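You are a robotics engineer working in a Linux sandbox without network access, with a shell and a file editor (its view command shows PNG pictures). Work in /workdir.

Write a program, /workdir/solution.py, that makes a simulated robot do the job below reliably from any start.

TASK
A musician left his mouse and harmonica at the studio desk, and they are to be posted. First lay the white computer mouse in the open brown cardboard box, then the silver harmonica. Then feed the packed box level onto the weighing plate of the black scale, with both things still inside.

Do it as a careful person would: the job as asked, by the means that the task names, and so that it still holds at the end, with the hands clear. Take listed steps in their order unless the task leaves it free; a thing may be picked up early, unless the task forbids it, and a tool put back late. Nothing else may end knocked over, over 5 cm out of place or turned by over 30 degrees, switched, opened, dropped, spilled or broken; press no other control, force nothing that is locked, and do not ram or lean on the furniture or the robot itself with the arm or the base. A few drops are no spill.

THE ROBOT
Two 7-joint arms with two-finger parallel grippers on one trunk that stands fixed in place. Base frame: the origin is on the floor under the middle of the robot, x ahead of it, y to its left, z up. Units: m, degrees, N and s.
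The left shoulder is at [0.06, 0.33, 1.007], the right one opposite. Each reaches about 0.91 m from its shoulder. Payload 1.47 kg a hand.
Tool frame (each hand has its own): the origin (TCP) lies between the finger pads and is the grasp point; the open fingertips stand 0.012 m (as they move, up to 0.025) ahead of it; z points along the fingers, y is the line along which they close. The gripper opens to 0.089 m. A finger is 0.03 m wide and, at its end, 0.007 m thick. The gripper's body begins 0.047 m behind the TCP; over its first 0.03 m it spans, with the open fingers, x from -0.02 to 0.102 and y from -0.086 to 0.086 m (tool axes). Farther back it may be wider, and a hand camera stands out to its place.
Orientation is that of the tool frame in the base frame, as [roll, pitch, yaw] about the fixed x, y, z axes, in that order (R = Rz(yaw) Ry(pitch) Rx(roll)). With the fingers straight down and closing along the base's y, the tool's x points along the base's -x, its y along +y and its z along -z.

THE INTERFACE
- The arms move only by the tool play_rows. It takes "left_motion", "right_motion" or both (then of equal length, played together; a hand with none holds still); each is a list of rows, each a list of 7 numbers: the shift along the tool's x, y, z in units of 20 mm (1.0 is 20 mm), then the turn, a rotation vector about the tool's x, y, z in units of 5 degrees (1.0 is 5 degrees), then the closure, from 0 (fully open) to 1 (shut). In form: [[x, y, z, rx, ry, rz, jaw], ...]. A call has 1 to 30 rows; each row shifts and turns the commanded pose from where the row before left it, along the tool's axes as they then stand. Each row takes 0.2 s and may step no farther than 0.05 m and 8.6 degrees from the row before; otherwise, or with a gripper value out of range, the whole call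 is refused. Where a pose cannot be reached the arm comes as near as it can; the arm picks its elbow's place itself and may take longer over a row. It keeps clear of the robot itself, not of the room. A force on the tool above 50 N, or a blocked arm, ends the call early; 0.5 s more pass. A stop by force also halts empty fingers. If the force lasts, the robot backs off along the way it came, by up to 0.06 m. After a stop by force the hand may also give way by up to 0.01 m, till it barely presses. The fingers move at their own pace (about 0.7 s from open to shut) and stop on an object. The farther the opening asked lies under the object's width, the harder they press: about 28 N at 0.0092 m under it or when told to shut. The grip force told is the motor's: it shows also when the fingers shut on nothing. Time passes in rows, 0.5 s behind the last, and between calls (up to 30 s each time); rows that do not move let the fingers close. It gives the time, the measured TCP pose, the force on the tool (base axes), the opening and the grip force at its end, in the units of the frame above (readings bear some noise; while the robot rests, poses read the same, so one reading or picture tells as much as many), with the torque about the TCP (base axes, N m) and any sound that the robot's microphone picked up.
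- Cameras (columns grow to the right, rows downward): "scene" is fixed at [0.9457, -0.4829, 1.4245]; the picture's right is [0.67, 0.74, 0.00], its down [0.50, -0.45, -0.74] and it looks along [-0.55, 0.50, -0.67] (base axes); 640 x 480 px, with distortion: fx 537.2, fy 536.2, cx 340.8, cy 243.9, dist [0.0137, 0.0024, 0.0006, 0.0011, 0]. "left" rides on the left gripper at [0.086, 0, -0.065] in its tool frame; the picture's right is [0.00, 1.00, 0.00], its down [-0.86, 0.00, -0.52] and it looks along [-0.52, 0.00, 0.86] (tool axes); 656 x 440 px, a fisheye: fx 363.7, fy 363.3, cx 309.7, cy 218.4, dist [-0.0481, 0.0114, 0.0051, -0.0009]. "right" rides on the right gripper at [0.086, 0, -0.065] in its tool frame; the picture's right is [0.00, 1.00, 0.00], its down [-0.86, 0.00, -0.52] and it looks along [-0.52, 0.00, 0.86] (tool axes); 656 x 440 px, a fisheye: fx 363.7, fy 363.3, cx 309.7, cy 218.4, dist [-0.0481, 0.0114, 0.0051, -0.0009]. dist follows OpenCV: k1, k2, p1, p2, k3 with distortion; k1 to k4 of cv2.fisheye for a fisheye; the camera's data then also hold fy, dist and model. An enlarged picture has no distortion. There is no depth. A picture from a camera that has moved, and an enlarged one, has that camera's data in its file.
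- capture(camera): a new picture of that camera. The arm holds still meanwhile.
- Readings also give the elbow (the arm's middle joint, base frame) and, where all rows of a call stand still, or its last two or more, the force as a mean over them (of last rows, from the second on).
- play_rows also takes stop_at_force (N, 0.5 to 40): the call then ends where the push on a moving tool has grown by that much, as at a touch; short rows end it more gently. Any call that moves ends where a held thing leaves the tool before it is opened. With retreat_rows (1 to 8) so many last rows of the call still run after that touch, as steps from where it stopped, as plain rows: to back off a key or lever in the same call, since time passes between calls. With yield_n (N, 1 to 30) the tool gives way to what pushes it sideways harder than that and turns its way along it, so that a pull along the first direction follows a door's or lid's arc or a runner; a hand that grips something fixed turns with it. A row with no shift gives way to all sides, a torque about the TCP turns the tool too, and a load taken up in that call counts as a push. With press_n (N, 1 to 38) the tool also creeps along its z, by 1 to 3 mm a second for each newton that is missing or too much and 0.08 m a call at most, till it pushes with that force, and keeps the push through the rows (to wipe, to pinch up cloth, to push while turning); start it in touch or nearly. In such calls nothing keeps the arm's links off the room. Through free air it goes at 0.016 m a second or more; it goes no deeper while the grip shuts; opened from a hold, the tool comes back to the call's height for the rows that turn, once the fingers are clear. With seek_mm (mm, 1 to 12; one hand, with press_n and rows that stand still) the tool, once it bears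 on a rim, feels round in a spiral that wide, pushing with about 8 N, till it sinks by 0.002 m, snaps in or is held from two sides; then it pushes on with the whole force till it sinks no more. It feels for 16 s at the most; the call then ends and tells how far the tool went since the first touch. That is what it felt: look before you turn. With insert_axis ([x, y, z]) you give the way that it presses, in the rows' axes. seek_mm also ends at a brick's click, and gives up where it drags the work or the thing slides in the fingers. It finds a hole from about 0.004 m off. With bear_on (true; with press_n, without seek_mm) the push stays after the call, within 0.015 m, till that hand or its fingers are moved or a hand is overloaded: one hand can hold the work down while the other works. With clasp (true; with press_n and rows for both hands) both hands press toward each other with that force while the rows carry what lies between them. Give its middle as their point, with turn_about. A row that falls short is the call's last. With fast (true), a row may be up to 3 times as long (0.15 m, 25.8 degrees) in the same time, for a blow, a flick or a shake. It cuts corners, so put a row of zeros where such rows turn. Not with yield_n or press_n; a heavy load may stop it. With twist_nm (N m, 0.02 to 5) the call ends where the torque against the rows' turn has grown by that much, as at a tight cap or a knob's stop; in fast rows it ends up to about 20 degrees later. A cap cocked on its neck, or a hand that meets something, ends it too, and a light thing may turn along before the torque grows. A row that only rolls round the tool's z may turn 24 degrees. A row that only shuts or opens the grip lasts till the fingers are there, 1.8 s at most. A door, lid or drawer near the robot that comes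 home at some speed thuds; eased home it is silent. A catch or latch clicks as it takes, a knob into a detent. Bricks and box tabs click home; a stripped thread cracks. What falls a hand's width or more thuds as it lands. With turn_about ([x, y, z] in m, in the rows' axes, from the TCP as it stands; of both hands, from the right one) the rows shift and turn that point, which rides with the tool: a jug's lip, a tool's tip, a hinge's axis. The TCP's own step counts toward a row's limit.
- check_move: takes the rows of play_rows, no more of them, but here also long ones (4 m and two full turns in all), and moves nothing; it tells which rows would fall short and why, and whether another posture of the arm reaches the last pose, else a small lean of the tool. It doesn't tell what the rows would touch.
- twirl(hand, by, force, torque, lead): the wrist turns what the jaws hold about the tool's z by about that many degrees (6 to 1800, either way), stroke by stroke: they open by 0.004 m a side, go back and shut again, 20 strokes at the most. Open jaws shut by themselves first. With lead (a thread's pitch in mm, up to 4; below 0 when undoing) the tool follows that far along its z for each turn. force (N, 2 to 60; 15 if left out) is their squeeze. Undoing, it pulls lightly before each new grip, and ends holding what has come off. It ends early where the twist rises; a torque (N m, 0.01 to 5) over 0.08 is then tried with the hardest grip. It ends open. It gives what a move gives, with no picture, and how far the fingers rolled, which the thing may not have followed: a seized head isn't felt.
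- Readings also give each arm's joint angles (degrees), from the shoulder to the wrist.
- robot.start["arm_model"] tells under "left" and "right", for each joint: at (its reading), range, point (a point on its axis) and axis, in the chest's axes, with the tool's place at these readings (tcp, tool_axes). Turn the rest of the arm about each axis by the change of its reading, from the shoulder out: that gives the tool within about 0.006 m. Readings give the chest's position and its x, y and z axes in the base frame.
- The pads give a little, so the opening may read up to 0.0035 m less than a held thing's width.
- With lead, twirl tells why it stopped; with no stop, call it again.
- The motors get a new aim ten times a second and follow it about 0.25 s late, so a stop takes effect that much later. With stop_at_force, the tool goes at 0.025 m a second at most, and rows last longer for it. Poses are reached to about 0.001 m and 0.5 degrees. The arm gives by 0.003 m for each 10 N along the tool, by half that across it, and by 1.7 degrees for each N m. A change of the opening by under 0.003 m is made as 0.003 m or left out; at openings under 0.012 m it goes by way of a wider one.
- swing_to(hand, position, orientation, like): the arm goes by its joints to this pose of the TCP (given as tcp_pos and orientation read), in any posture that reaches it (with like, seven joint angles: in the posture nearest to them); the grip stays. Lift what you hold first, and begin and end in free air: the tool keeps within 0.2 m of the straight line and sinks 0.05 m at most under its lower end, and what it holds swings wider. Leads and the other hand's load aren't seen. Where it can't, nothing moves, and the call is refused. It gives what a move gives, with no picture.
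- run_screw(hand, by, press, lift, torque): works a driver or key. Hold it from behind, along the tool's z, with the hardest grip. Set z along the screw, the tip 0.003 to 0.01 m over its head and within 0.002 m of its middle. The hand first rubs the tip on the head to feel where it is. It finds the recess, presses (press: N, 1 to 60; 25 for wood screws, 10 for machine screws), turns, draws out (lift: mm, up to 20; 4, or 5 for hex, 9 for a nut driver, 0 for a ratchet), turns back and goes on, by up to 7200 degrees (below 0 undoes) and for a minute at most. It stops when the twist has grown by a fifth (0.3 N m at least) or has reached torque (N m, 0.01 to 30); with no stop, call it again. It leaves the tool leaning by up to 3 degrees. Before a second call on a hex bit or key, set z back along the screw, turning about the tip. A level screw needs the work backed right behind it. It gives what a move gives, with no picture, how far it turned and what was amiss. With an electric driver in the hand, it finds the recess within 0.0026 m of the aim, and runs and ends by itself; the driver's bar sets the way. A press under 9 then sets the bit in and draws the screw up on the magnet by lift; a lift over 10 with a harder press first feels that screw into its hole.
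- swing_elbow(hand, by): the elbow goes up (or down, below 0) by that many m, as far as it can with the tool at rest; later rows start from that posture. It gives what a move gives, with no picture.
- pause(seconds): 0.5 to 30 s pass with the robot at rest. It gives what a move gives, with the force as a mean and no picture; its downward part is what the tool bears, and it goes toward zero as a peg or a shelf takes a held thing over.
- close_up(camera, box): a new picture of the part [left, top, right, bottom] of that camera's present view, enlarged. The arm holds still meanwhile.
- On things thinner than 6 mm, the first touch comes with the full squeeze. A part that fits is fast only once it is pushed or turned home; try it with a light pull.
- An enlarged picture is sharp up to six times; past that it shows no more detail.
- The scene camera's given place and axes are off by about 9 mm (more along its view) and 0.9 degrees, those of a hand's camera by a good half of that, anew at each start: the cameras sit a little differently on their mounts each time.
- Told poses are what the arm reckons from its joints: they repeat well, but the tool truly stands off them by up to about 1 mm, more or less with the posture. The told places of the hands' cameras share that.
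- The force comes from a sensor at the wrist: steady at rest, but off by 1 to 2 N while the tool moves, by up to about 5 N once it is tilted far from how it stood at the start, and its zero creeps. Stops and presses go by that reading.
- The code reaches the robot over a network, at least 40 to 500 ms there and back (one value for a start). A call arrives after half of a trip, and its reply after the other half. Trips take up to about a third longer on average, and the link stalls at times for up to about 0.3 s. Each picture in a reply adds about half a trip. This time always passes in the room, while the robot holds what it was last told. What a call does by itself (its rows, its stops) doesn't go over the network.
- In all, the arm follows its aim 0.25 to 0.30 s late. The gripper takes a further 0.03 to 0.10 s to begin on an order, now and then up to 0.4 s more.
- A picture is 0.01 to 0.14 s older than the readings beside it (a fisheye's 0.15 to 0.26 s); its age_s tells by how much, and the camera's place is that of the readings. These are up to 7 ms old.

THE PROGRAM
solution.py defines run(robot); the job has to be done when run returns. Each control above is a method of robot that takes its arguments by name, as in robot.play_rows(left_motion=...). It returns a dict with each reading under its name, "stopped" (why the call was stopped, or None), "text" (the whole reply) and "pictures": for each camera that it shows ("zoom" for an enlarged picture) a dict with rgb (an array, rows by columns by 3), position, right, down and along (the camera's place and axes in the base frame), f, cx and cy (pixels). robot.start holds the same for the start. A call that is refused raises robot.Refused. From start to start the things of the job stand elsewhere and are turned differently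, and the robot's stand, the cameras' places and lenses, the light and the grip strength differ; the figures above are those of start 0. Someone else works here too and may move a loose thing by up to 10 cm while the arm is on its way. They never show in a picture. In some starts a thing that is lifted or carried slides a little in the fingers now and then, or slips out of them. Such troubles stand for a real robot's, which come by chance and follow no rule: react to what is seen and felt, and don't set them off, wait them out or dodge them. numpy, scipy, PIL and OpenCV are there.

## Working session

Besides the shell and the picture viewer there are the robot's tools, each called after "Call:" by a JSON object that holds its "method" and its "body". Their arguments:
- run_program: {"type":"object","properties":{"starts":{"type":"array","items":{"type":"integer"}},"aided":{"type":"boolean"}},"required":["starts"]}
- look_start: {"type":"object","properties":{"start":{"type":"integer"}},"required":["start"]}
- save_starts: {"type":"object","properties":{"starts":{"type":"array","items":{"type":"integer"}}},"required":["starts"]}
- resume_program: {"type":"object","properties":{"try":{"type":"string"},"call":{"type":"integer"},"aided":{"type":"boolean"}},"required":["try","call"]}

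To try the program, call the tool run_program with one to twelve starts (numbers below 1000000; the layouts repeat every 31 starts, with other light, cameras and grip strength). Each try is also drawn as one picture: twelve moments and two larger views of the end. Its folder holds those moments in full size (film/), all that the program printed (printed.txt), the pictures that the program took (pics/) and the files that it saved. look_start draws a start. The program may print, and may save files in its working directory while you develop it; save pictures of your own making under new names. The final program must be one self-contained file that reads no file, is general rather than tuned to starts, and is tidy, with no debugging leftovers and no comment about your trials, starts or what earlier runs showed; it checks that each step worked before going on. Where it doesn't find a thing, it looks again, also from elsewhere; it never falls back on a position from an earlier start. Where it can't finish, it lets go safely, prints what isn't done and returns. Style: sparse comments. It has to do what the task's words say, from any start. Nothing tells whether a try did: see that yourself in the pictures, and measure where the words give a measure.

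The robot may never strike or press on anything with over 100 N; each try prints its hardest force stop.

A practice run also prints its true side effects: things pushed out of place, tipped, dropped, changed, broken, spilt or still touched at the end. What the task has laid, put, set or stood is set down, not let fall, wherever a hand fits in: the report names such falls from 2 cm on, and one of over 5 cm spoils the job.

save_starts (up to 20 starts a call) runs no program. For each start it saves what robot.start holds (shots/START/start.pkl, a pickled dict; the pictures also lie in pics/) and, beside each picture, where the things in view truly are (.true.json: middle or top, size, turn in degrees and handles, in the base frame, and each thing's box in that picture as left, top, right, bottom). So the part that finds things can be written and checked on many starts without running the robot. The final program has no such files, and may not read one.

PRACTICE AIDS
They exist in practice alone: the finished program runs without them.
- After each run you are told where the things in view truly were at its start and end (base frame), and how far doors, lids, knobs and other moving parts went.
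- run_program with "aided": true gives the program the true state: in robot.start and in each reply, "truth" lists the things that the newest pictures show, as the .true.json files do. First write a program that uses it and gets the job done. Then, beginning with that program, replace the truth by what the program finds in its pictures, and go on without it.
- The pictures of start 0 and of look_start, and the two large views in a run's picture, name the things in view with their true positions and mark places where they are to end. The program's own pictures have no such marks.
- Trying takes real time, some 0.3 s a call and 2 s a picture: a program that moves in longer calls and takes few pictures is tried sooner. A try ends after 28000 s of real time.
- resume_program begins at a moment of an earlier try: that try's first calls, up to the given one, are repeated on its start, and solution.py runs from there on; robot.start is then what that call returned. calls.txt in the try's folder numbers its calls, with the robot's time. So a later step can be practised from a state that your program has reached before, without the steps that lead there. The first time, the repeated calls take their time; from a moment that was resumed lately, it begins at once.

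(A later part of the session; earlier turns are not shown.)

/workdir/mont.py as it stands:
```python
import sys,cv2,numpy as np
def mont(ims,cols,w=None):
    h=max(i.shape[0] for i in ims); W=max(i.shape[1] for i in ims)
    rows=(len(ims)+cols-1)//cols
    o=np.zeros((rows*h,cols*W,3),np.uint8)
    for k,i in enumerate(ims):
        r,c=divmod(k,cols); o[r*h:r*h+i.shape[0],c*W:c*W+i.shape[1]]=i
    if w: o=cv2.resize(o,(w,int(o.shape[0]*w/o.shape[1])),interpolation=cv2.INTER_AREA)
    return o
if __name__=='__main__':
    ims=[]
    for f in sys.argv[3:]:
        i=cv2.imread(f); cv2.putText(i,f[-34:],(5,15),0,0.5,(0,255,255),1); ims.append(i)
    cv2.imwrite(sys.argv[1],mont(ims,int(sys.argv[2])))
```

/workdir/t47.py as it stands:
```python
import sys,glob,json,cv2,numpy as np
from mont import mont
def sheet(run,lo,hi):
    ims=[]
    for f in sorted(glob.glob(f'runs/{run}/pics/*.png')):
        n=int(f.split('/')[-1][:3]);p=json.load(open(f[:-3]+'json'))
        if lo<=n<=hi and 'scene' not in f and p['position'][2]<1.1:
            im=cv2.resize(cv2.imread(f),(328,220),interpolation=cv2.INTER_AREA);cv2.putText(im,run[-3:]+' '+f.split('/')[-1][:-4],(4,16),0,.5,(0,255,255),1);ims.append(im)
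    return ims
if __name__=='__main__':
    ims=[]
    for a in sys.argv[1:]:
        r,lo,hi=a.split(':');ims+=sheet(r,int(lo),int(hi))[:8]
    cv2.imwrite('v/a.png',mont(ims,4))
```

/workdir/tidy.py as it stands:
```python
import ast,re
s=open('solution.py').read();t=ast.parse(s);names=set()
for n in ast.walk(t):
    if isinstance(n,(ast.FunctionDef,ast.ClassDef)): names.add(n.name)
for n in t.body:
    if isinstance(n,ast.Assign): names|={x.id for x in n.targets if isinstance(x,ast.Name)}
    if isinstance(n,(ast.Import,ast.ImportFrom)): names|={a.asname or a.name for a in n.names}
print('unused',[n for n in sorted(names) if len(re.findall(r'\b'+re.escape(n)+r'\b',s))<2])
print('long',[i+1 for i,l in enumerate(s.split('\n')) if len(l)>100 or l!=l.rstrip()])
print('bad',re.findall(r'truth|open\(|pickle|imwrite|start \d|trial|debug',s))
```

View /workdir/v/a.png

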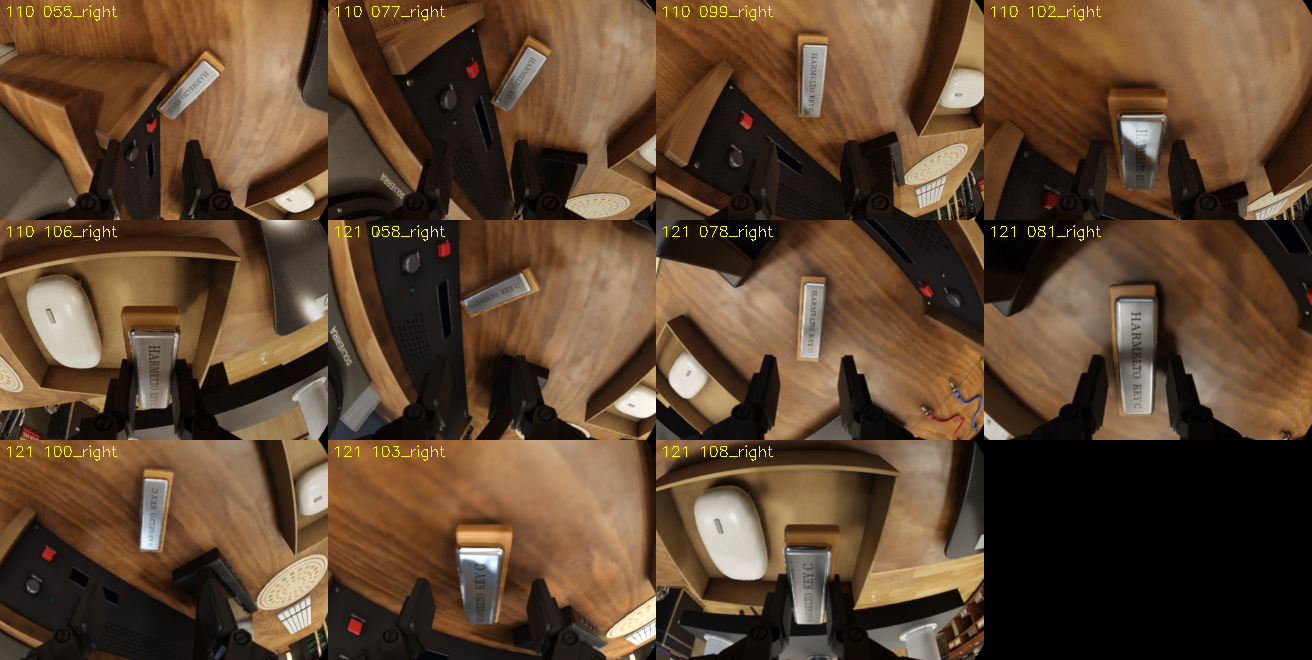

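Call:
{"method": "run_program", "body": {"starts": [124,125,126,127,128,129,130,147,141,139,152,150]}}

```text
start 124: the program ran to its end; ended at 181 s after 81 calls; force stops 0; side effects: none; picture: runs/024_start124/film.png
truly, at the start (base frame, m): computer mouse middle [0.565, 0.275, 0.776], turned -78.0 degrees; mailing box top [0.561, 0.084, 0.763], turned -85.0 degrees; harmonica middle [0.72, -0.043, 0.769], turned 88.0 degrees; mailing box middle [0.561, 0.084, 0.78], turned -85.0 degrees; kitchen scale pan top [0.568, -0.25, 0.778], turned -90.0 degrees; round mouse pad middle [0.587, 0.285, 0.761], turned -90.0 degrees; small video monitor middle [0.717, 0.152, 0.838], turned -92.0 degrees; kitchen scale tare button middle [0.464, -0.305, 0.779], slid to -0.0 (shut 0.0, open 0.002); kitchen scale middle [0.55, -0.25, 0.769], turned -90.0 degrees; modeller power button middle [0.814, 0.392, 0.799], slid to -0.0 (shut 0.0, open 0.003); modeller level knob middle [0.809, 0.431, 0.789], turned to 135.0 degrees (shut 0.0, open 270.0); computer keyboard middle [0.588, 0.612, 0.765], turned -87.0 degrees; modeller treble knob middle [0.809, 0.463, 0.789], turned to 135.0 degrees (shut 0.0, open 270.0)
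truly, at the end (base frame, m): computer mouse middle [0.566, -0.215, 0.794], turned -89.0 degrees; mailing box top [0.563, -0.249, 0.781], turned -90.0 degrees; harmonica middle [0.561, -0.289, 0.79], turned 0.0 degrees; mailing box middle [0.563, -0.249, 0.798], turned -90.0 degrees; kitchen scale pan top [0.568, -0.25, 0.778], turned -90.0 degrees; kitchen scale middle [0.55, -0.25, 0.769], turned -90.0 degrees; kitchen scale tare button middle [0.464, -0.305, 0.779], slid to -0.0 (shut 0.0, open 0.002); small video monitor middle [0.717, 0.152, 0.838], turned -92.0 degrees; round mouse pad middle [0.587, 0.285, 0.761], turned -90.0 degrees; computer power button middle [0.814, -0.106, 0.844], slid to -0.0 (shut 0.0, open 0.003); first red patch lead plug middle [0.71, -0.323, 0.766], turned -1.0 degrees
truly, parts that move: kitchen scale tare button slides from 0 (shut) to 2 (open) mm: -0 at the start, -0 to -0 on the way, -0 at the end; modeller power button slides from 0 (shut) to 3 (open) mm: -0 at the start, -0 to -0 on the way, -0 at the end; modeller level knob turns from 0 (shut) to 270 (open) degrees: 135 at the start, 135 to 135 on the way, 135 at the end; modeller treble knob turns from 0 (shut) to 270 (open) degrees: 135 at the start, 135 to 135 on the way, 135 at the end; computer power button slides from 0 (shut) to 3 (open) mm: -0 at the start, -0 to -0 on the way, -0 at the end; modeller bass knob turns from 0 (shut) to 270 (open) degrees: 135 at the start, 135 to 135 on the way, 135 at the end; modeller store button slides from 0 (shut) to 3 (open) mm: -0 at the start, -0 to -0 on the way, -0 at the end; modeller drive knob turns from 0 (shut) to 270 (open) degrees: 135 at the start, 135 to 135 on the way, 135 at the end
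Done.

start 125: the program ran to its end; ended at 194 s after 94 calls; force stops 0; side effects: none; picture: runs/024_start125/film.png
truly, at the start (base frame, m): computer mouse middle [0.565, 0.225, 0.776], turned -78.0 degrees; mailing box top [0.502, -0.062, 0.763], turned 29.0 degrees; harmonica middle [0.72, -0.196, 0.769], turned 97.0 degrees; mailing box middle [0.502, -0.062, 0.78], turned 29.0 degrees; kitchen scale pan top [0.568, -0.3, 0.778], turned -90.0 degrees; kitchen scale middle [0.55, -0.3, 0.769], turned -90.0 degrees; kitchen scale tare button middle [0.464, -0.355, 0.779], slid to -0.0 (shut 0.0, open 0.002); round mouse pad middle [0.587, 0.235, 0.761], turned -90.0 degrees; small video monitor middle [0.717, 0.102, 0.838], turned -92.0 degrees; first red patch lead plug middle [0.71, -0.373, 0.766], turned -1.0 degrees; computer power button middle [0.814, -0.156, 0.844], slid to -0.0 (shut 0.0, open 0.003); computer record button middle [0.814, -0.156, 0.797], slid to -0.0 (shut 0.0, open 0.003); first blue patch lead plug middle [0.78, -0.383, 0.766], turned -1.0 degrees; red patch lead middle [0.73, -0.54, 0.764]
truly, at the end (base frame, m): computer mouse middle [0.577, -0.275, 0.794], turned -91.0 degrees; mailing box top [0.565, -0.3, 0.781], turned 90.0 degrees; harmonica middle [0.564, -0.342, 0.79], turned -180.0 degrees; mailing box middle [0.565, -0.3, 0.798], turned 90.0 degrees; kitchen scale pan top [0.568, -0.3, 0.778], turned -90.0 degrees; round mouse pad middle [0.587, 0.235, 0.761], turned -90.0 degrees; kitchen scale middle [0.55, -0.3, 0.769], turned -90.0 degrees; small video monitor middle [0.717, 0.102, 0.838], turned -92.0 degrees; kitchen scale tare button middle [0.464, -0.355, 0.779], slid to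 -0.0 (shut 0.0, open 0.002); computer power button middle [0.814, -0.156, 0.844], slid to -0.0 (shut 0.0, open 0.003)
truly, parts that move: kitchen scale tare button slides from 0 (shut) to 2 (open) mm: -0 at the start, -0 to -0 on the way, -0 at the end; computer power button slides from 0 (shut) to 3 (open) mm: -0 at the start, -0 to -0 on the way, -0 at the end; computer record button slides from 0 (shut) to 3 (open) mm: -0 at the start, -0 to -0 on the way, -0 at the end; modeller power button slides from 0 (shut) to 3 (open) mm: -0 at the start, -0 to -0 on the way, -0 at the end; modeller level knob turns from 0 (shut) to 270 (open) degrees: 135 at the start, 135 to 135 on the way, 135 at the end; modeller treble knob turns from 0 (shut) to 270 (open) degrees: 135 at the start, 135 to 135 on the way, 135 at the end; modeller bass knob turns from 0 (shut) to 270 (open) degrees: 135 at the start, 135 to 135 on the way, 135 at the end; modeller store button slides from 0 (shut) to 3 (open) mm: -0 at the start, -0 to -0 on the way, -0 at the end
Looking again: the fingers met something on the way to the harmonica.
Done.

start 126: the program ran to its end; ended at 225 s after 113 calls; force stops 0; side effects: none; picture: runs/024_start126/film.png
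truly, at the start (base frame, m): computer mouse middle [0.565, 0.275, 0.776], turned -78.0 degrees; mailing box top [0.523, -0.01, 0.763], turned 74.0 degrees; harmonica middle [0.676, -0.103, 0.769], turned -59.0 degrees; mailing box middle [0.523, -0.01, 0.78], turned 74.0 degrees; kitchen scale pan top [0.568, -0.25, 0.778], turned -90.0 degrees; kitchen scale tare button middle [0.464, -0.305, 0.779], slid to -0.0 (shut 0.0, open 0.002); kitchen scale middle [0.55, -0.25, 0.769], turned -90.0 degrees; round mouse pad middle [0.587, 0.285, 0.761], turned -90.0 degrees; first red patch lead plug middle [0.71, -0.323, 0.766], turned -1.0 degrees; small video monitor middle [0.717, 0.152, 0.838], turned -92.0 degrees; computer power button middle [0.814, -0.106, 0.844], slid to -0.0 (shut 0.0, open 0.003)
truly, at the end (base frame, m): computer mouse middle [0.569, -0.231, 0.794], turned -92.0 degrees; mailing box top [0.572, -0.258, 0.781], turned 89.0 degrees; harmonica middle [0.571, -0.299, 0.79], turned -1.0 degrees; mailing box middle [0.572, -0.258, 0.798], turned 89.0 degrees; kitchen scale pan top [0.568, -0.25, 0.778], turned -90.0 degrees; kitchen scale middle [0.55, -0.25, 0.769], turned -90.0 degrees; kitchen scale tare button middle [0.464, -0.305, 0.779], slid to -0.0 (shut 0.0, open 0.002); small video monitor middle [0.717, 0.152, 0.838], turned -92.0 degrees; round mouse pad middle [0.587, 0.285, 0.761], turned -90.0 degrees; computer power button middle [0.814, -0.106, 0.844], slid to -0.0 (shut 0.0, open 0.003); first red patch lead plug middle [0.71, -0.323, 0.766], turned -1.0 degrees
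truly, parts that move: kitchen scale tare button slides from 0 (shut) to 2 (open) mm: -0 at the start, -0 to -0 on the way, -0 at the end; computer power button slides from 0 (shut) to 3 (open) mm: -0 at the start, -0 to -0 on the way, -0 at the end; modeller power button slides from 0 (shut) to 3 (open) mm: -0 at the start, -0 to -0 on the way, -0 at the end; modeller level knob turns from 0 (shut) to 270 (open) degrees: 135 at the start, 135 to 135 on the way, 135 at the end; modeller treble knob turns from 0 (shut) to 270 (open) degrees: 135 at the start, 135 to 135 on the way, 135 at the end; modeller bass knob turns from 0 (shut) to 270 (open) degrees: 135 at the start, 135 to 135 on the way, 135 at the end; modeller store button slides from 0 (shut) to 3 (open) mm: -0 at the start, -0 to -0 on the way, -0 at the end; modeller drive knob turns from 0 (shut) to 270 (open) degrees: 135 at the start, 135 to 135 on the way, 135 at the end
Looking again: the harmonica does not seem to be between the fingers.
Looking again: the box slipped out of the fingers.
Done.

start 127: the program ran to its end; ended at 161 s after 79 calls; force stops 0; side effects: none; picture: runs/024_start127/film.png
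truly, at the start (base frame, m): computer mouse middle [0.515, 0.225, 0.776], turned -78.0 degrees; mailing box top [0.5, -0.03, 0.763], turned -90.0 degrees; harmonica middle [0.593, -0.167, 0.769], turned 17.0 degrees; mailing box middle [0.5, -0.03, 0.78], turned -90.0 degrees; kitchen scale pan top [0.518, -0.3, 0.778], turned -90.0 degrees; kitchen scale tare button middle [0.414, -0.355, 0.779], slid to -0.0 (shut 0.0, open 0.002); kitchen scale middle [0.5, -0.3, 0.769], turned -90.0 degrees; round mouse pad middle [0.537, 0.235, 0.761], turned -90.0 degrees; small video monitor middle [0.667, 0.102, 0.838], turned -92.0 degrees; first red patch lead plug middle [0.66, -0.373, 0.766], turned -1.0 degrees; computer power button middle [0.764, -0.156, 0.844], slid to -0.0 (shut 0.0, open 0.003)
truly, at the end (base frame, m): computer mouse middle [0.52, -0.275, 0.794], turned -89.0 degrees; mailing box top [0.517, -0.299, 0.781], turned -90.0 degrees; harmonica middle [0.518, -0.346, 0.79], turned -1.0 degrees; mailing box middle [0.517, -0.299, 0.798], turned -90.0 degrees; kitchen scale pan top [0.518, -0.3, 0.778], turned -90.0 degrees; round mouse pad middle [0.537, 0.235, 0.761], turned -90.0 degrees; kitchen scale middle [0.5, -0.3, 0.769], turned -90.0 degrees; small video monitor middle [0.667, 0.102, 0.838], turned -92.0 degrees; kitchen scale tare button middle [0.414, -0.355, 0.779], slid to -0.0 (shut 0.0, open 0.002); computer power button middle [0.764, -0.156, 0.844], slid to -0.0 (shut 0.0, open 0.003)
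truly, parts that move: kitchen scale tare button slides from 0 (shut) to 2 (open) mm: -0 at the start, -0 to -0 on the way, -0 at the end; computer power button slides from 0 (shut) to 3 (open) mm: -0 at the start, -0 to -0 on the way, -0 at the end; modeller power button slides from 0 (shut) to 3 (open) mm: -0 at the start, -0 to -0 on the way, -0 at the end; modeller level knob turns from 0 (shut) to 270 (open) degrees: 135 at the start, 135 to 135 on the way, 135 at the end; modeller treble knob turns from 0 (shut) to 270 (open) degrees: 135 at the start, 135 to 135 on the way, 135 at the end; modeller bass knob turns from 0 (shut) to 270 (open) degrees: 135 at the start, 135 to 135 on the way, 135 at the end; modeller store button slides from 0 (shut) to 3 (open) mm: -0 at the start, -0 to -0 on the way, -0 at the end; modeller drive knob turns from 0 (shut) to 270 (open) degrees: 135 at the start, 135 to 135 on the way, 135 at the end
Done.

start 128: the program ran to its end; ended at 206 s after 97 calls; force stops 0; side effects: none; picture: runs/024_start128/film.png
truly, at the start (base frame, m): computer mouse middle [0.515, 0.225, 0.776], turned -78.0 degrees; mailing box top [0.459, -0.062, 0.763], turned -27.0 degrees; harmonica middle [0.665, -0.29, 0.769], turned 140.0 degrees; mailing box middle [0.459, -0.062, 0.78], turned -27.0 degrees; kitchen scale pan top [0.518, -0.3, 0.778], turned -90.0 degrees; kitchen scale tare button middle [0.414, -0.355, 0.779], slid to -0.0 (shut 0.0, open 0.002); kitchen scale middle [0.5, -0.3, 0.769], turned -90.0 degrees; first red patch lead plug middle [0.66, -0.373, 0.766], turned -1.0 degrees; small video monitor middle [0.667, 0.103, 0.838], turned -92.0 degrees; round mouse pad middle [0.537, 0.235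, 0.761], turned -90.0 degrees; first blue patch lead plug middle [0.73, -0.383, 0.766], turned -1.0 degrees; red patch lead middle [0.68, -0.54, 0.764]; computer power button middle [0.764, -0.156, 0.844], slid to -0.0 (shut 0.0, open 0.003); computer record button middle [0.764, -0.156, 0.797], slid to -0.0 (shut 0.0, open 0.003); blue patch lead middle [0.75, -0.55, 0.764]
truly, at the end (base frame, m): computer mouse middle [0.52, -0.279, 0.794], turned -91.0 degrees; mailing box top [0.518, -0.305, 0.781], turned -90.0 degrees; harmonica middle [0.52, -0.35, 0.79], turned 0.0 degrees; mailing box middle [0.518, -0.305, 0.798], turned -90.0 degrees; kitchen scale pan top [0.518, -0.3, 0.778], turned -90.0 degrees; round mouse pad middle [0.537, 0.235, 0.761], turned -90.0 degrees; kitchen scale middle [0.5, -0.3, 0.769], turned -90.0 degrees; small video monitor middle [0.667, 0.103, 0.838], turned -92.0 degrees; kitchen scale tare button middle [0.414, -0.355, 0.779], slid to -0.0 (shut 0.0, open 0.002); computer power button middle [0.764, -0.156, 0.844], slid to -0.0 (shut 0.0, open 0.003)
truly, parts that move: kitchen scale tare button slides from 0 (shut) to 2 (open) mm: -0 at the start, -0 to -0 on the way, -0 at the end; computer power button slides from 0 (shut) to 3 (open) mm: -0 at the start, -0 to -0 on the way, -0 at the end; computer record button slides from 0 (shut) to 3 (open) mm: -0 at the start, -0 to -0 on the way, -0 at the end; modeller power button slides from 0 (shut) to 3 (open) mm: -0 at the start, -0 to -0 on the way, -0 at the end; modeller level knob turns from 0 (shut) to 270 (open) degrees: 135 at the start, 135 to 135 on the way, 135 at the end; modeller treble knob turns from 0 (shut) to 270 (open) degrees: 135 at the start, 135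 to 135 on the way, 135 at the end; modeller bass knob turns from 0 (shut) to 270 (open) degrees: 135 at the start, 135 to 135 on the way, 135 at the end; modeller store button slides from 0 (shut) to 3 (open) mm: -0 at the start, -0 to -0 on the way, -0 at the end
Looking again: the mouse slipped out of the fingers.
Done.

start 129: the program ran to its end; ended at 229 s after 110 calls; force stops 0; side effects: none; picture: runs/024_start129/film.png
truly, at the start (base frame, m): computer mouse middle [0.515, 0.225, 0.776], turned -78.0 degrees; mailing box top [0.474, -0.044, 0.763], turned -64.0 degrees; harmonica middle [0.701, -0.121, 0.769], turned 6.0 degrees; mailing box middle [0.474, -0.044, 0.78], turned -64.0 degrees; kitchen scale pan top [0.518, -0.3, 0.778], turned -90.0 degrees; kitchen scale middle [0.5, -0.3, 0.769], turned -90.0 degrees; kitchen scale tare button middle [0.414, -0.355, 0.779], slid to -0.0 (shut 0.0, open 0.002); small video monitor middle [0.667, 0.102, 0.838], turned -92.0 degrees; round mouse pad middle [0.537, 0.235, 0.761], turned -90.0 degrees; first red patch lead plug middle [0.66, -0.373, 0.766], turned -1.0 degrees; computer power button middle [0.764, -0.156, 0.844], slid to -0.0 (shut 0.0, open 0.003); computer record button middle [0.764, -0.156, 0.797], slid to -0.0 (shut 0.0, open 0.003); first blue patch lead plug middle [0.73, -0.383, 0.766], turned -1.0 degrees
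truly, at the end (base frame, m): computer mouse middle [0.516, -0.272, 0.794], turned -90.0 degrees; mailing box top [0.518, -0.3, 0.781], turned -90.0 degrees; harmonica middle [0.526, -0.344, 0.79], turned -1.0 degrees; mailing box middle [0.518, -0.3, 0.798], turned -90.0 degrees; kitchen scale pan top [0.518, -0.3, 0.778], turned -90.0 degrees; round mouse pad middle [0.537, 0.235, 0.761], turned -90.0 degrees; kitchen scale middle [0.5, -0.3, 0.769], turned -90.0 degrees; small video monitor middle [0.667, 0.102, 0.838], turned -92.0 degrees; kitchen scale tare button middle [0.414, -0.355, 0.779], slid to -0.0 (shut 0.0, open 0.002); computer power button middle [0.764, -0.156, 0.844], slid to -0.0 (shut 0.0, open 0.003)
truly, parts that move: kitchen scale tare button slides from 0 (shut) to 2 (open) mm: -0 at the start, -0 to -0 on the way, -0 at the end; computer power button slides from 0 (shut) to 3 (open) mm: -0 at the start, -0 to -0 on the way, -0 at the end; computer record button slides from 0 (shut) to 3 (open) mm: -0 at the start, -0 to -0 on the way, -0 at the end; modeller level knob turns from 0 (shut) to 270 (open) degrees: 135 at the start, 135 to 135 on the way, 135 at the end; modeller treble knob turns from 0 (shut) to 270 (open) degrees: 135 at the start, 135 to 135 on the way, 135 at the end; modeller bass knob turns from 0 (shut) to 270 (open) degrees: 135 at the start, 135 to 135 on the way, 135 at the end; modeller store button slides from 0 (shut) to 3 (open) mm: -0 at the start, -0 to -0 on the way, -0 at the end; modeller drive knob turns from 0 (shut) to 270 (open) degrees: 135 at the start, 135 to 135 on the way, 135 at the end
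Looking again: the mouse slipped out of the fingers.
Looking again: the harmonica does not seem to be between the fingers.
Done.

start 130: the program ran to its end; ended at 171 s after 81 calls; force stops 0; side effects: none; picture: runs/024_start130/film.png
truly, at the start (base frame, m): computer mouse middle [0.565, 0.225, 0.776], turned -78.0 degrees; mailing box top [0.525, 0.001, 0.763], turned -88.0 degrees; harmonica middle [0.745, -0.145, 0.769], turned -107.0 degrees; mailing box middle [0.525, 0.001, 0.78], turned -88.0 degrees; kitchen scale pan top [0.568, -0.3, 0.778], turned -90.0 degrees; kitchen scale tare button middle [0.464, -0.355, 0.779], slid to -0.0 (shut 0.0, open 0.002); kitchen scale middle [0.55, -0.3, 0.769], turned -90.0 degrees; round mouse pad middle [0.587, 0.235, 0.761], turned -90.0 degrees; small video monitor middle [0.717, 0.102, 0.838], turned -92.0 degrees; first red patch lead plug middle [0.71, -0.373, 0.766], turned -1.0 degrees; computer power button middle [0.814, -0.156, 0.844], slid to -0.0 (shut 0.0, open 0.003); computer record button middle [0.814, -0.156, 0.797], slid to -0.0 (shut 0.0, open 0.003); first blue patch lead plug middle [0.78, -0.383, 0.766], turned -1.0 degrees
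truly, at the end (base frame, m): computer mouse middle [0.57, -0.274, 0.794], turned -91.0 degrees; mailing box top [0.567, -0.299, 0.781], turned -90.0 degrees; harmonica middle [0.568, -0.343, 0.79], turned -180.0 degrees; mailing box middle [0.567, -0.299, 0.798], turned -90.0 degrees; kitchen scale pan top [0.568, -0.3, 0.778], turned -90.0 degrees; round mouse pad middle [0.587, 0.235, 0.761], turned -90.0 degrees; kitchen scale middle [0.55, -0.3, 0.769], turned -90.0 degrees; small video monitor middle [0.717, 0.102, 0.838], turned -92.0 degrees; kitchen scale tare button middle [0.464, -0.355, 0.779], slid to -0.0 (shut 0.0, open 0.002); computer power button middle [0.814, -0.156, 0.844], slid to -0.0 (shut 0.0, open 0.003)
truly, parts that move: kitchen scale tare button slides from 0 (shut) to 2 (open) mm: -0 at the start, -0 to -0 on the way, -0 at the end; computer power button slides from 0 (shut) to 3 (open) mm: -0 at the start, -0 to -0 on the way, -0 at the end; computer record button slides from 0 (shut) to 3 (open) mm: -0 at the start, -0 to -0 on the way, -0 at the end; modeller power button slides from 0 (shut) to 3 (open) mm: -0 at the start, -0 to -0 on the way, -0 at the end; modeller level knob turns from 0 (shut) to 270 (open) degrees: 135 at the start, 135 to 135 on the way, 135 at the end; modeller treble knob turns from 0 (shut) to 270 (open) degrees: 135 at the start, 135 to 135 on the way, 135 at the end; modeller bass knob turns from 0 (shut) to 270 (open) degrees: 135 at the start, 135 to 135 on the way, 135 at the end; modeller store button slides from 0 (shut) to 3 (open) mm: -0 at the start, -0 to -0 on the way, -0 at the end
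Done.

start 147: the program ran to its end; ended at 227 s after 99 calls; force stops 0; side effects: none; picture: runs/024_start147/film.png
truly, at the start (base frame, m): computer mouse middle [0.615, 0.375, 0.776], turned -78.0 degrees; mailing box top [0.57, 0.088, 0.763], turned 9.0 degrees; harmonica middle [0.838, -0.071, 0.769], turned -73.0 degrees; mailing box middle [0.57, 0.088, 0.78], turned 9.0 degrees; kitchen scale pan top [0.618, -0.15, 0.778], turned -90.0 degrees; kitchen scale tare button middle [0.514, -0.205, 0.779], slid to -0.0 (shut 0.0, open 0.002); kitchen scale middle [0.6, -0.15, 0.769], turned -90.0 degrees; round mouse pad middle [0.637, 0.385, 0.761], turned -90.0 degrees; first red patch lead plug middle [0.76, -0.223, 0.766], turned -1.0 degrees; small video monitor middle [0.767, 0.252, 0.838], turned -92.0 degrees
truly, at the end (base frame, m): computer mouse middle [0.62, -0.177, 0.794], turned -91.0 degrees; mailing box top [0.619, -0.149, 0.781], turned -90.0 degrees; harmonica middle [0.622, -0.102, 0.79], turned -1.0 degrees; mailing box middle [0.619, -0.149, 0.798], turned -90.0 degrees; kitchen scale pan top [0.618, -0.15, 0.778], turned -90.0 degrees; kitchen scale tare button middle [0.514, -0.205, 0.779], slid to -0.0 (shut 0.0, open 0.002); kitchen scale middle [0.6, -0.15, 0.769], turned -90.0 degrees; small video monitor middle [0.767, 0.252, 0.838], turned -92.0 degrees; first red patch lead plug middle [0.76, -0.223, 0.766], turned -1.0 degrees; round mouse pad middle [0.637, 0.385, 0.761], turned -90.0 degrees
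truly, parts that move: kitchen scale tare button slides from 0 (shut) to 2 (open) mm: -0 at the start, -0 to -0 on the way, -0 at the end; computer power button slides from 0 (shut) to 3 (open) mm: -0 at the start, -0 to -0 on the way, -0 at the end; modeller level knob turns from 0 (shut) to 270 (open) degrees: 135 at the start, 135 to 135 on the way, 135 at the end; modeller treble knob turns from 0 (shut) to 270 (open) degrees: 135 at the start, 135 to 135 on the way, 135 at the end; modeller bass knob turns from 0 (shut) to 270 (open) degrees: 135 at the start, 135 to 135 on the way, 135 at the end; modeller store button slides from 0 (shut) to 3 (open) mm: -0 at the start, -0 to -0 on the way, -0 at the end; modeller drive knob turns from 0 (shut) to 270 (open) degrees: 135 at the start, 135 to 135 on the way, 135 at the end; modeller preset dial turns from 0 (shut) to 160 (open) degrees: 0 at the start, 0 to 0 on the way, 0 at the end
Done.

start 141: the program ran to its end; ended at 256 s after 117 calls; force stops 0; side effects: none; picture: runs/024_start141/film.png
truly, at the start (base frame, m): computer mouse middle [0.565, 0.275, 0.776], turned -78.0 degrees; mailing box top [0.539, -0.018, 0.763], turned -119.0 degrees; harmonica middle [0.78, -0.145, 0.769], turned 57.0 degrees; mailing box middle [0.539, -0.018, 0.78], turned -119.0 degrees; kitchen scale pan top [0.568, -0.25, 0.778], turned -90.0 degrees; kitchen scale tare button middle [0.464, -0.305, 0.779], slid to -0.0 (shut 0.0, open 0.002); kitchen scale middle [0.55, -0.25, 0.769], turned -90.0 degrees; round mouse pad middle [0.587, 0.285, 0.761], turned -90.0 degrees; small video monitor middle [0.717, 0.152, 0.838], turned -92.0 degrees; first red patch lead plug middle [0.71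, -0.323, 0.766], turned -1.0 degrees; computer power button middle [0.814, -0.106, 0.844], slid to -0.0 (shut 0.0, open 0.003)
truly, at the end (base frame, m): computer mouse middle [0.575, -0.217, 0.794], turned -90.0 degrees; mailing box top [0.574, -0.248, 0.781], turned -90.0 degrees; harmonica middle [0.572, -0.29, 0.79], turned -180.0 degrees; mailing box middle [0.574, -0.248, 0.798], turned -90.0 degrees; kitchen scale pan top [0.568, -0.25, 0.778], turned -90.0 degrees; kitchen scale middle [0.55, -0.25, 0.769], turned -90.0 degrees; kitchen scale tare button middle [0.464, -0.305, 0.779], slid to -0.0 (shut 0.0, open 0.002); small video monitor middle [0.717, 0.152, 0.838], turned -92.0 degrees; round mouse pad middle [0.587, 0.285, 0.761], turned -90.0 degrees; computer power button middle [0.814, -0.106, 0.844], slid to -0.0 (shut 0.0, open 0.003); first red patch lead plug middle [0.71, -0.323, 0.766], turned -1.0 degrees
truly, parts that move: kitchen scale tare button slides from 0 (shut) to 2 (open) mm: -0 at the start, -0 to -0 on the way, -0 at the end; computer power button slides from 0 (shut) to 3 (open) mm: -0 at the start, -0 to -0 on the way, -0 at the end; modeller power button slides from 0 (shut) to 3 (open) mm: -0 at the start, -0 to -0 on the way, -0 at the end; modeller level knob turns from 0 (shut) to 270 (open) degrees: 135 at the start, 135 to 135 on the way, 135 at the end; modeller treble knob turns from 0 (shut) to 270 (open) degrees: 135 at the start, 135 to 135 on the way, 135 at the end; modeller bass knob turns from 0 (shut) to 270 (open) degrees: 135 at the start, 135 to 135 on the way, 135 at the end; modeller store button slides from 0 (shut) to 3 (open) mm: -0 at the start, -0 to -0 on the way, -0 at the end; modeller drive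 knob turns from 0 (shut) to 270 (open) degrees: 135 at the start, 135 to 135 on the way, 135 at the end
Looking again: the harmonica slipped out of the fingers.
Done.

start 139: the program ran to its end; ended at 163 s after 80 calls; force stops 0; side effects: none; picture: runs/024_start139/film.png
truly, at the start (base frame, m): computer mouse middle [0.565, 0.175, 0.776], turned -78.0 degrees; mailing box top [0.558, -0.045, 0.763], turned 91.0 degrees; harmonica middle [0.755, -0.325, 0.769], turned -62.0 degrees; mailing box middle [0.558, -0.045, 0.78], turned 91.0 degrees; kitchen scale pan top [0.568, -0.35, 0.778], turned -90.0 degrees; kitchen scale tare button middle [0.464, -0.405, 0.779], slid to -0.0 (shut 0.0, open 0.002); kitchen scale middle [0.55, -0.35, 0.769], turned -90.0 degrees; round mouse pad middle [0.587, 0.185, 0.761], turned -90.0 degrees; small video monitor middle [0.717, 0.052, 0.838], turned -92.0 degrees
truly, at the end (base frame, m): computer mouse middle [0.565, -0.324, 0.794], turned -88.0 degrees; mailing box top [0.566, -0.351, 0.781], turned 90.0 degrees; harmonica middle [0.568, -0.393, 0.79], turned 0.0 degrees; mailing box middle [0.566, -0.351, 0.798], turned 90.0 degrees; kitchen scale pan top [0.568, -0.35, 0.778], turned -90.0 degrees; round mouse pad middle [0.587, 0.185, 0.761], turned -90.0 degrees; kitchen scale middle [0.55, -0.35, 0.769], turned -90.0 degrees; small video monitor middle [0.717, 0.052, 0.838], turned -92.0 degrees; kitchen scale tare button middle [0.464, -0.405, 0.779], slid to -0.0 (shut 0.0, open 0.002); computer power button middle [0.814, -0.206, 0.844], slid to -0.0 (shut 0.0, open 0.003)
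truly, parts that move: kitchen scale tare button slides from 0 (shut) to 2 (open) mm: -0 at the start, -0 to -0 on the way, -0 at the end; computer power button slides from 0 (shut) to 3 (open) mm: -0 at the start, -0 to -0 on the way, -0 at the end; modeller level knob turns from 0 (shut) to 270 (open) degrees: 135 at the start, 135 to 135 on the way, 135 at the end; modeller treble knob turns from 0 (shut) to 270 (open) degrees: 135 at the start, 135 to 135 on the way, 135 at the end; modeller bass knob turns from 0 (shut) to 270 (open) degrees: 135 at the start, 135 to 135 on the way, 135 at the end; modeller store button slides from 0 (shut) to 3 (open) mm: -0 at the start, -0 to -0 on the way, -0 at the end; modeller drive knob turns from 0 (shut) to 270 (open) degrees: 135 at the start, 135 to 135 on the way, 135 at the end; modeller preset dial turns from 0 (shut) to 160 (open) degrees: 0 at the start, 0 to 0 on the way, 0 at the end
Done.

start 152: the program ran to its end; ended at 260 s after 113 calls; force stops 0; side effects: none; picture: runs/024_start152/film.png
truly, at the start (base frame, m): computer mouse middle [0.565, 0.225, 0.776], turned -78.0 degrees; mailing box top [0.497, -0.026, 0.763], turned 80.0 degrees; harmonica middle [0.767, -0.103, 0.769], turned -143.0 degrees; mailing box middle [0.497, -0.026, 0.78], turned 80.0 degrees; kitchen scale pan top [0.568, -0.3, 0.778], turned -90.0 degrees; kitchen scale tare button middle [0.464, -0.355, 0.779], slid to -0.0 (shut 0.0, open 0.002); round mouse pad middle [0.587, 0.235, 0.761], turned -90.0 degrees; kitchen scale middle [0.55, -0.3, 0.769], turned -90.0 degrees; small video monitor middle [0.717, 0.102, 0.838], turned -92.0 degrees
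truly, at the end (base frame, m): computer mouse middle [0.572, -0.27, 0.794], turned -89.0 degrees; mailing box top [0.568, -0.299, 0.781], turned 90.0 degrees; harmonica middle [0.568, -0.343, 0.79], turned -179.0 degrees; mailing box middle [0.568, -0.299, 0.798], turned 90.0 degrees; kitchen scale pan top [0.568, -0.3, 0.778], turned -90.0 degrees; round mouse pad middle [0.587, 0.235, 0.761], turned -90.0 degrees; kitchen scale middle [0.55, -0.3, 0.769], turned -90.0 degrees; small video monitor middle [0.717, 0.102, 0.838], turned -92.0 degrees; kitchen scale tare button middle [0.464, -0.355, 0.779], slid to -0.0 (shut 0.0, open 0.002); computer power button middle [0.814, -0.156, 0.844], slid to -0.0 (shut 0.0, open 0.003)
truly, parts that move: kitchen scale tare button slides from 0 (shut) to 2 (open) mm: -0 at the start, -0 to -0 on the way, -0 at the end; computer power button slides from 0 (shut) to 3 (open) mm: -0 at the start, -0 to -0 on the way, -0 at the end; modeller power button slides from 0 (shut) to 3 (open) mm: -0 at the start, -0 to -0 on the way, -0 at the end; modeller level knob turns from 0 (shut) to 270 (open) degrees: 135 at the start, 135 to 135 on the way, 135 at the end; modeller treble knob turns from 0 (shut) to 270 (open) degrees: 135 at the start, 135 to 135 on the way, 135 at the end; modeller bass knob turns from 0 (shut) to 270 (open) degrees: 135 at the start, 135 to 135 on the way, 135 at the end; modeller store button slides from 0 (shut) to 3 (open) mm: -0 at the start, -0 to -0 on the way, -0 at the end; modeller drive knob turns from 0 (shut) to 270 (open) degrees: 135 at the start, 135 to 135 on the way, 135 at the end
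Looking again: there is no room to carry the harmonica with this grip.
Done.

start 150: the program ran to its end; ended at 246 s after 110 calls; force stops 0; side effects: none; picture: runs/024_start150/film.png
truly, at the start (base frame, m): computer mouse middle [0.365, 0.225, 0.776], turned -78.0 degrees; mailing box top [0.323, -0.085, 0.763], turned -10.0 degrees; harmonica middle [0.574, -0.208, 0.769], turned -124.0 degrees; mailing box middle [0.323, -0.085, 0.78], turned -10.0 degrees; kitchen scale pan top [0.368, -0.3, 0.778], turned -90.0 degrees; small video monitor middle [0.517, 0.102, 0.838], turned -92.0 degrees; kitchen scale middle [0.35, -0.3, 0.769], turned -90.0 degrees; round mouse pad middle [0.387, 0.235, 0.761], turned -90.0 degrees; first red patch lead plug middle [0.51, -0.373, 0.766], turned -1.0 degrees; kitchen scale tare button middle [0.264, -0.355, 0.779], slid to -0.0 (shut 0.0, open 0.002); computer power button middle [0.614, -0.156, 0.844], slid to -0.0 (shut 0.0, open 0.003); first blue patch lead plug middle [0.58, -0.383, 0.766], turned -1.0 degrees; pen cup middle [0.75, 0.065, 0.94], turned -90.0 degrees; computer record button middle [0.614, -0.156, 0.797], slid to -0.0 (shut 0.0, open 0.003); modeller power button middle [0.614, 0.342, 0.799], slid to -0.0 (shut 0.0, open 0.003); red patch lead middle [0.53, -0.54, 0.764]
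truly, at the end (base frame, m): computer mouse middle [0.368, -0.333, 0.794], turned 91.0 degrees; mailing box top [0.362, -0.303, 0.781], turned 90.0 degrees; harmonica middle [0.362, -0.26, 0.79], turned 0.0 degrees; mailing box middle [0.362, -0.303, 0.798], turned 90.0 degrees; kitchen scale pan top [0.368, -0.3, 0.778], turned -90.0 degrees; round mouse pad middle [0.387, 0.235, 0.761], turned -90.0 degrees; kitchen scale middle [0.35, -0.3, 0.769], turned -90.0 degrees; small video monitor middle [0.517, 0.102, 0.838], turned -92.0 degrees; kitchen scale tare button middle [0.264, -0.355, 0.779], slid to -0.0 (shut 0.0, open 0.002); computer power button middle [0.614, -0.156, 0.844], slid to -0.0 (shut 0.0, open 0.003)
truly, parts that move: kitchen scale tare button slides from 0 (shut) to 2 (open) mm: -0 at the start, -0 to -0 on the way, -0 at the end; computer power button slides from 0 (shut) to 3 (open) mm: -0 at the start, -0 to -0 on the way, -0 at the end; computer record button slides from 0 (shut) to 3 (open) mm: -0 at the start, -0 to -0 on the way, -0 at the end; modeller power button slides from 0 (shut) to 3 (open) mm: -0 at the start, -0 to -0 on the way, -0 at the end; cable tester test button slides from 0 (shut) to 3 (open) mm: -0 at the start, -0 to -0 on the way, -0 at the end; modeller preset dial turns from 0 (shut) to 160 (open) degrees: 0 at the start, 0 to 0 on the way, 0 at the end; modeller store button slides from 0 (shut) to 3 (open) mm: -0 at the start, -0 to -0 on the way, -0 at the end; modeller drive knob turns from 0 (shut) to 270 (open) degrees: 135 at the start, 135 to 135 on the way, 135 at the end
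Looking again: there is no room to carry the harmonica with this grip.
Done.
```

View /workdir/runs/024_start126/film.png

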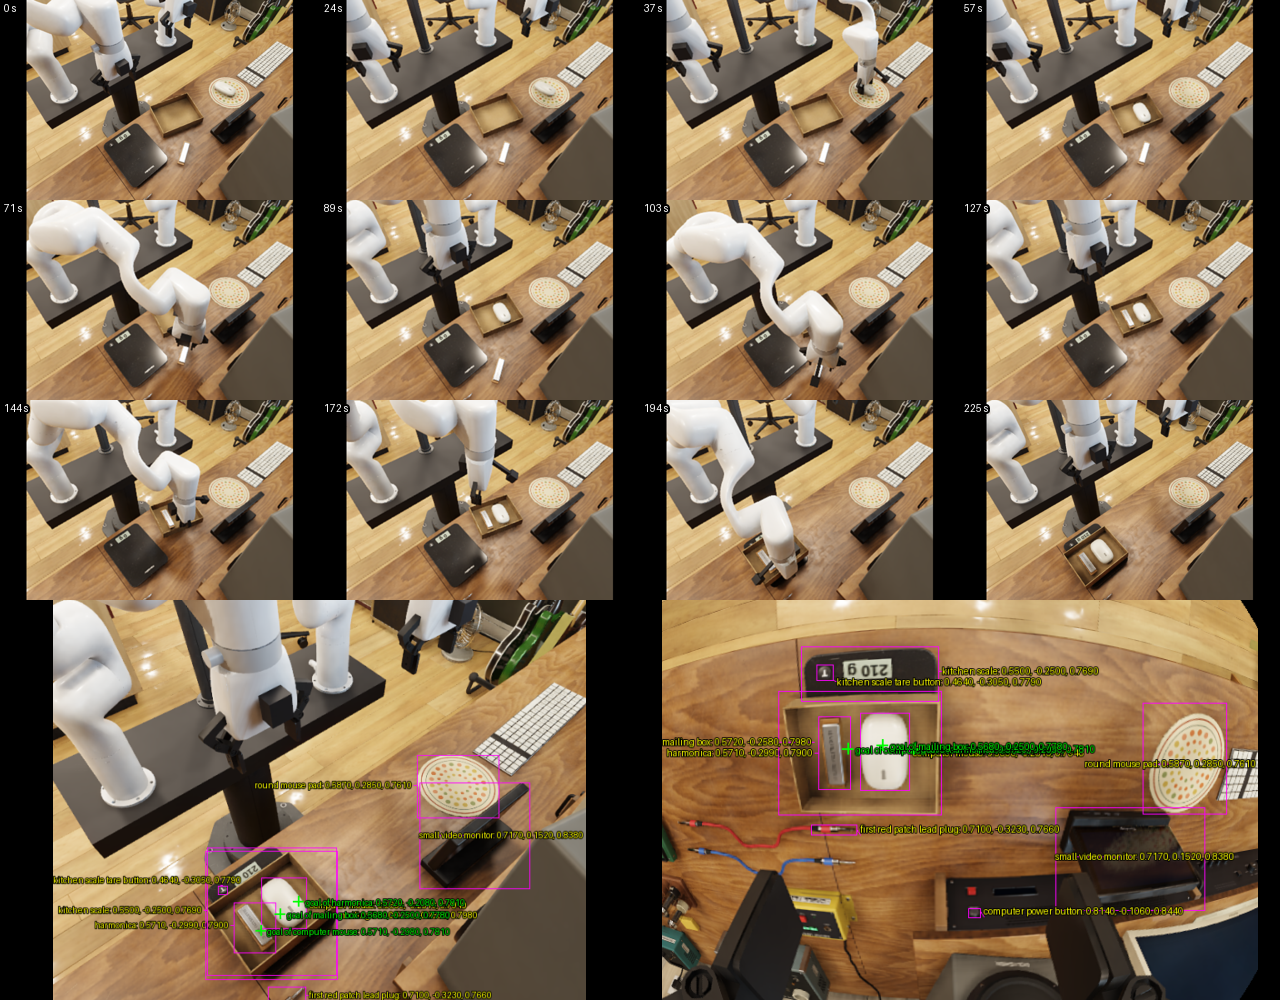

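```bash
cd /workdir && python3 t47.py 024_start125:45:100 024_start152:45:110 && md5sum solution.py runs/02[34]_*/solution.py | cut -d' ' -f1 | sort | uniq -c; python3 tidy.py; for f in runs/02[34]_*/printed.txt; do grep -H "Looking\|Not done" $f; done | sed 's/runs.0.._//; s/.printed.txt:Looking again//'
```

```text
     25 92c9073d5802cdf40013079af14d4a2f
unused []
long []
bad []
start115: the harmonica does not seem to be between the fingers.
start115: the harmonica slipped out of the fingers.
start115: the harmonica slipped out of the fingers.
start116: the harmonica slipped out of the fingers.
start118: the box slipped out of the fingers.
start121: the fingers missed the harmonica.
start121: the harmonica slipped out of the fingers.
start123: the harmonica does not seem to be between the fingers.
start125: the fingers met something on the way to the harmonica.
start126: the harmonica does not seem to be between the fingers.
start126: the box slipped out of the fingers.
start128: the mouse slipped out of the fingers.
start129: the mouse slipped out of the fingers.
start129: the harmonica does not seem to be between the fingers.
start141: the harmonica slipped out of the fingers.
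start150: there is no room to carry the harmonica with this grip.
start152: there is no room to carry the harmonica with this grip.
```

View /workdir/v/a.png

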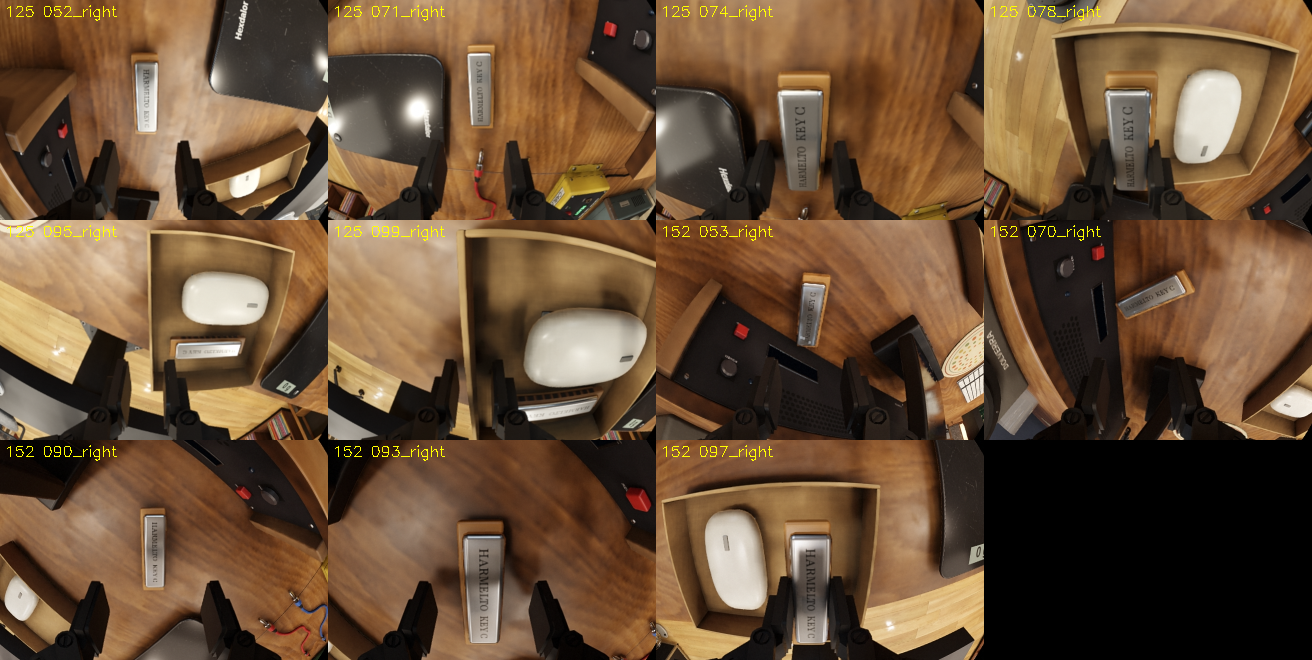

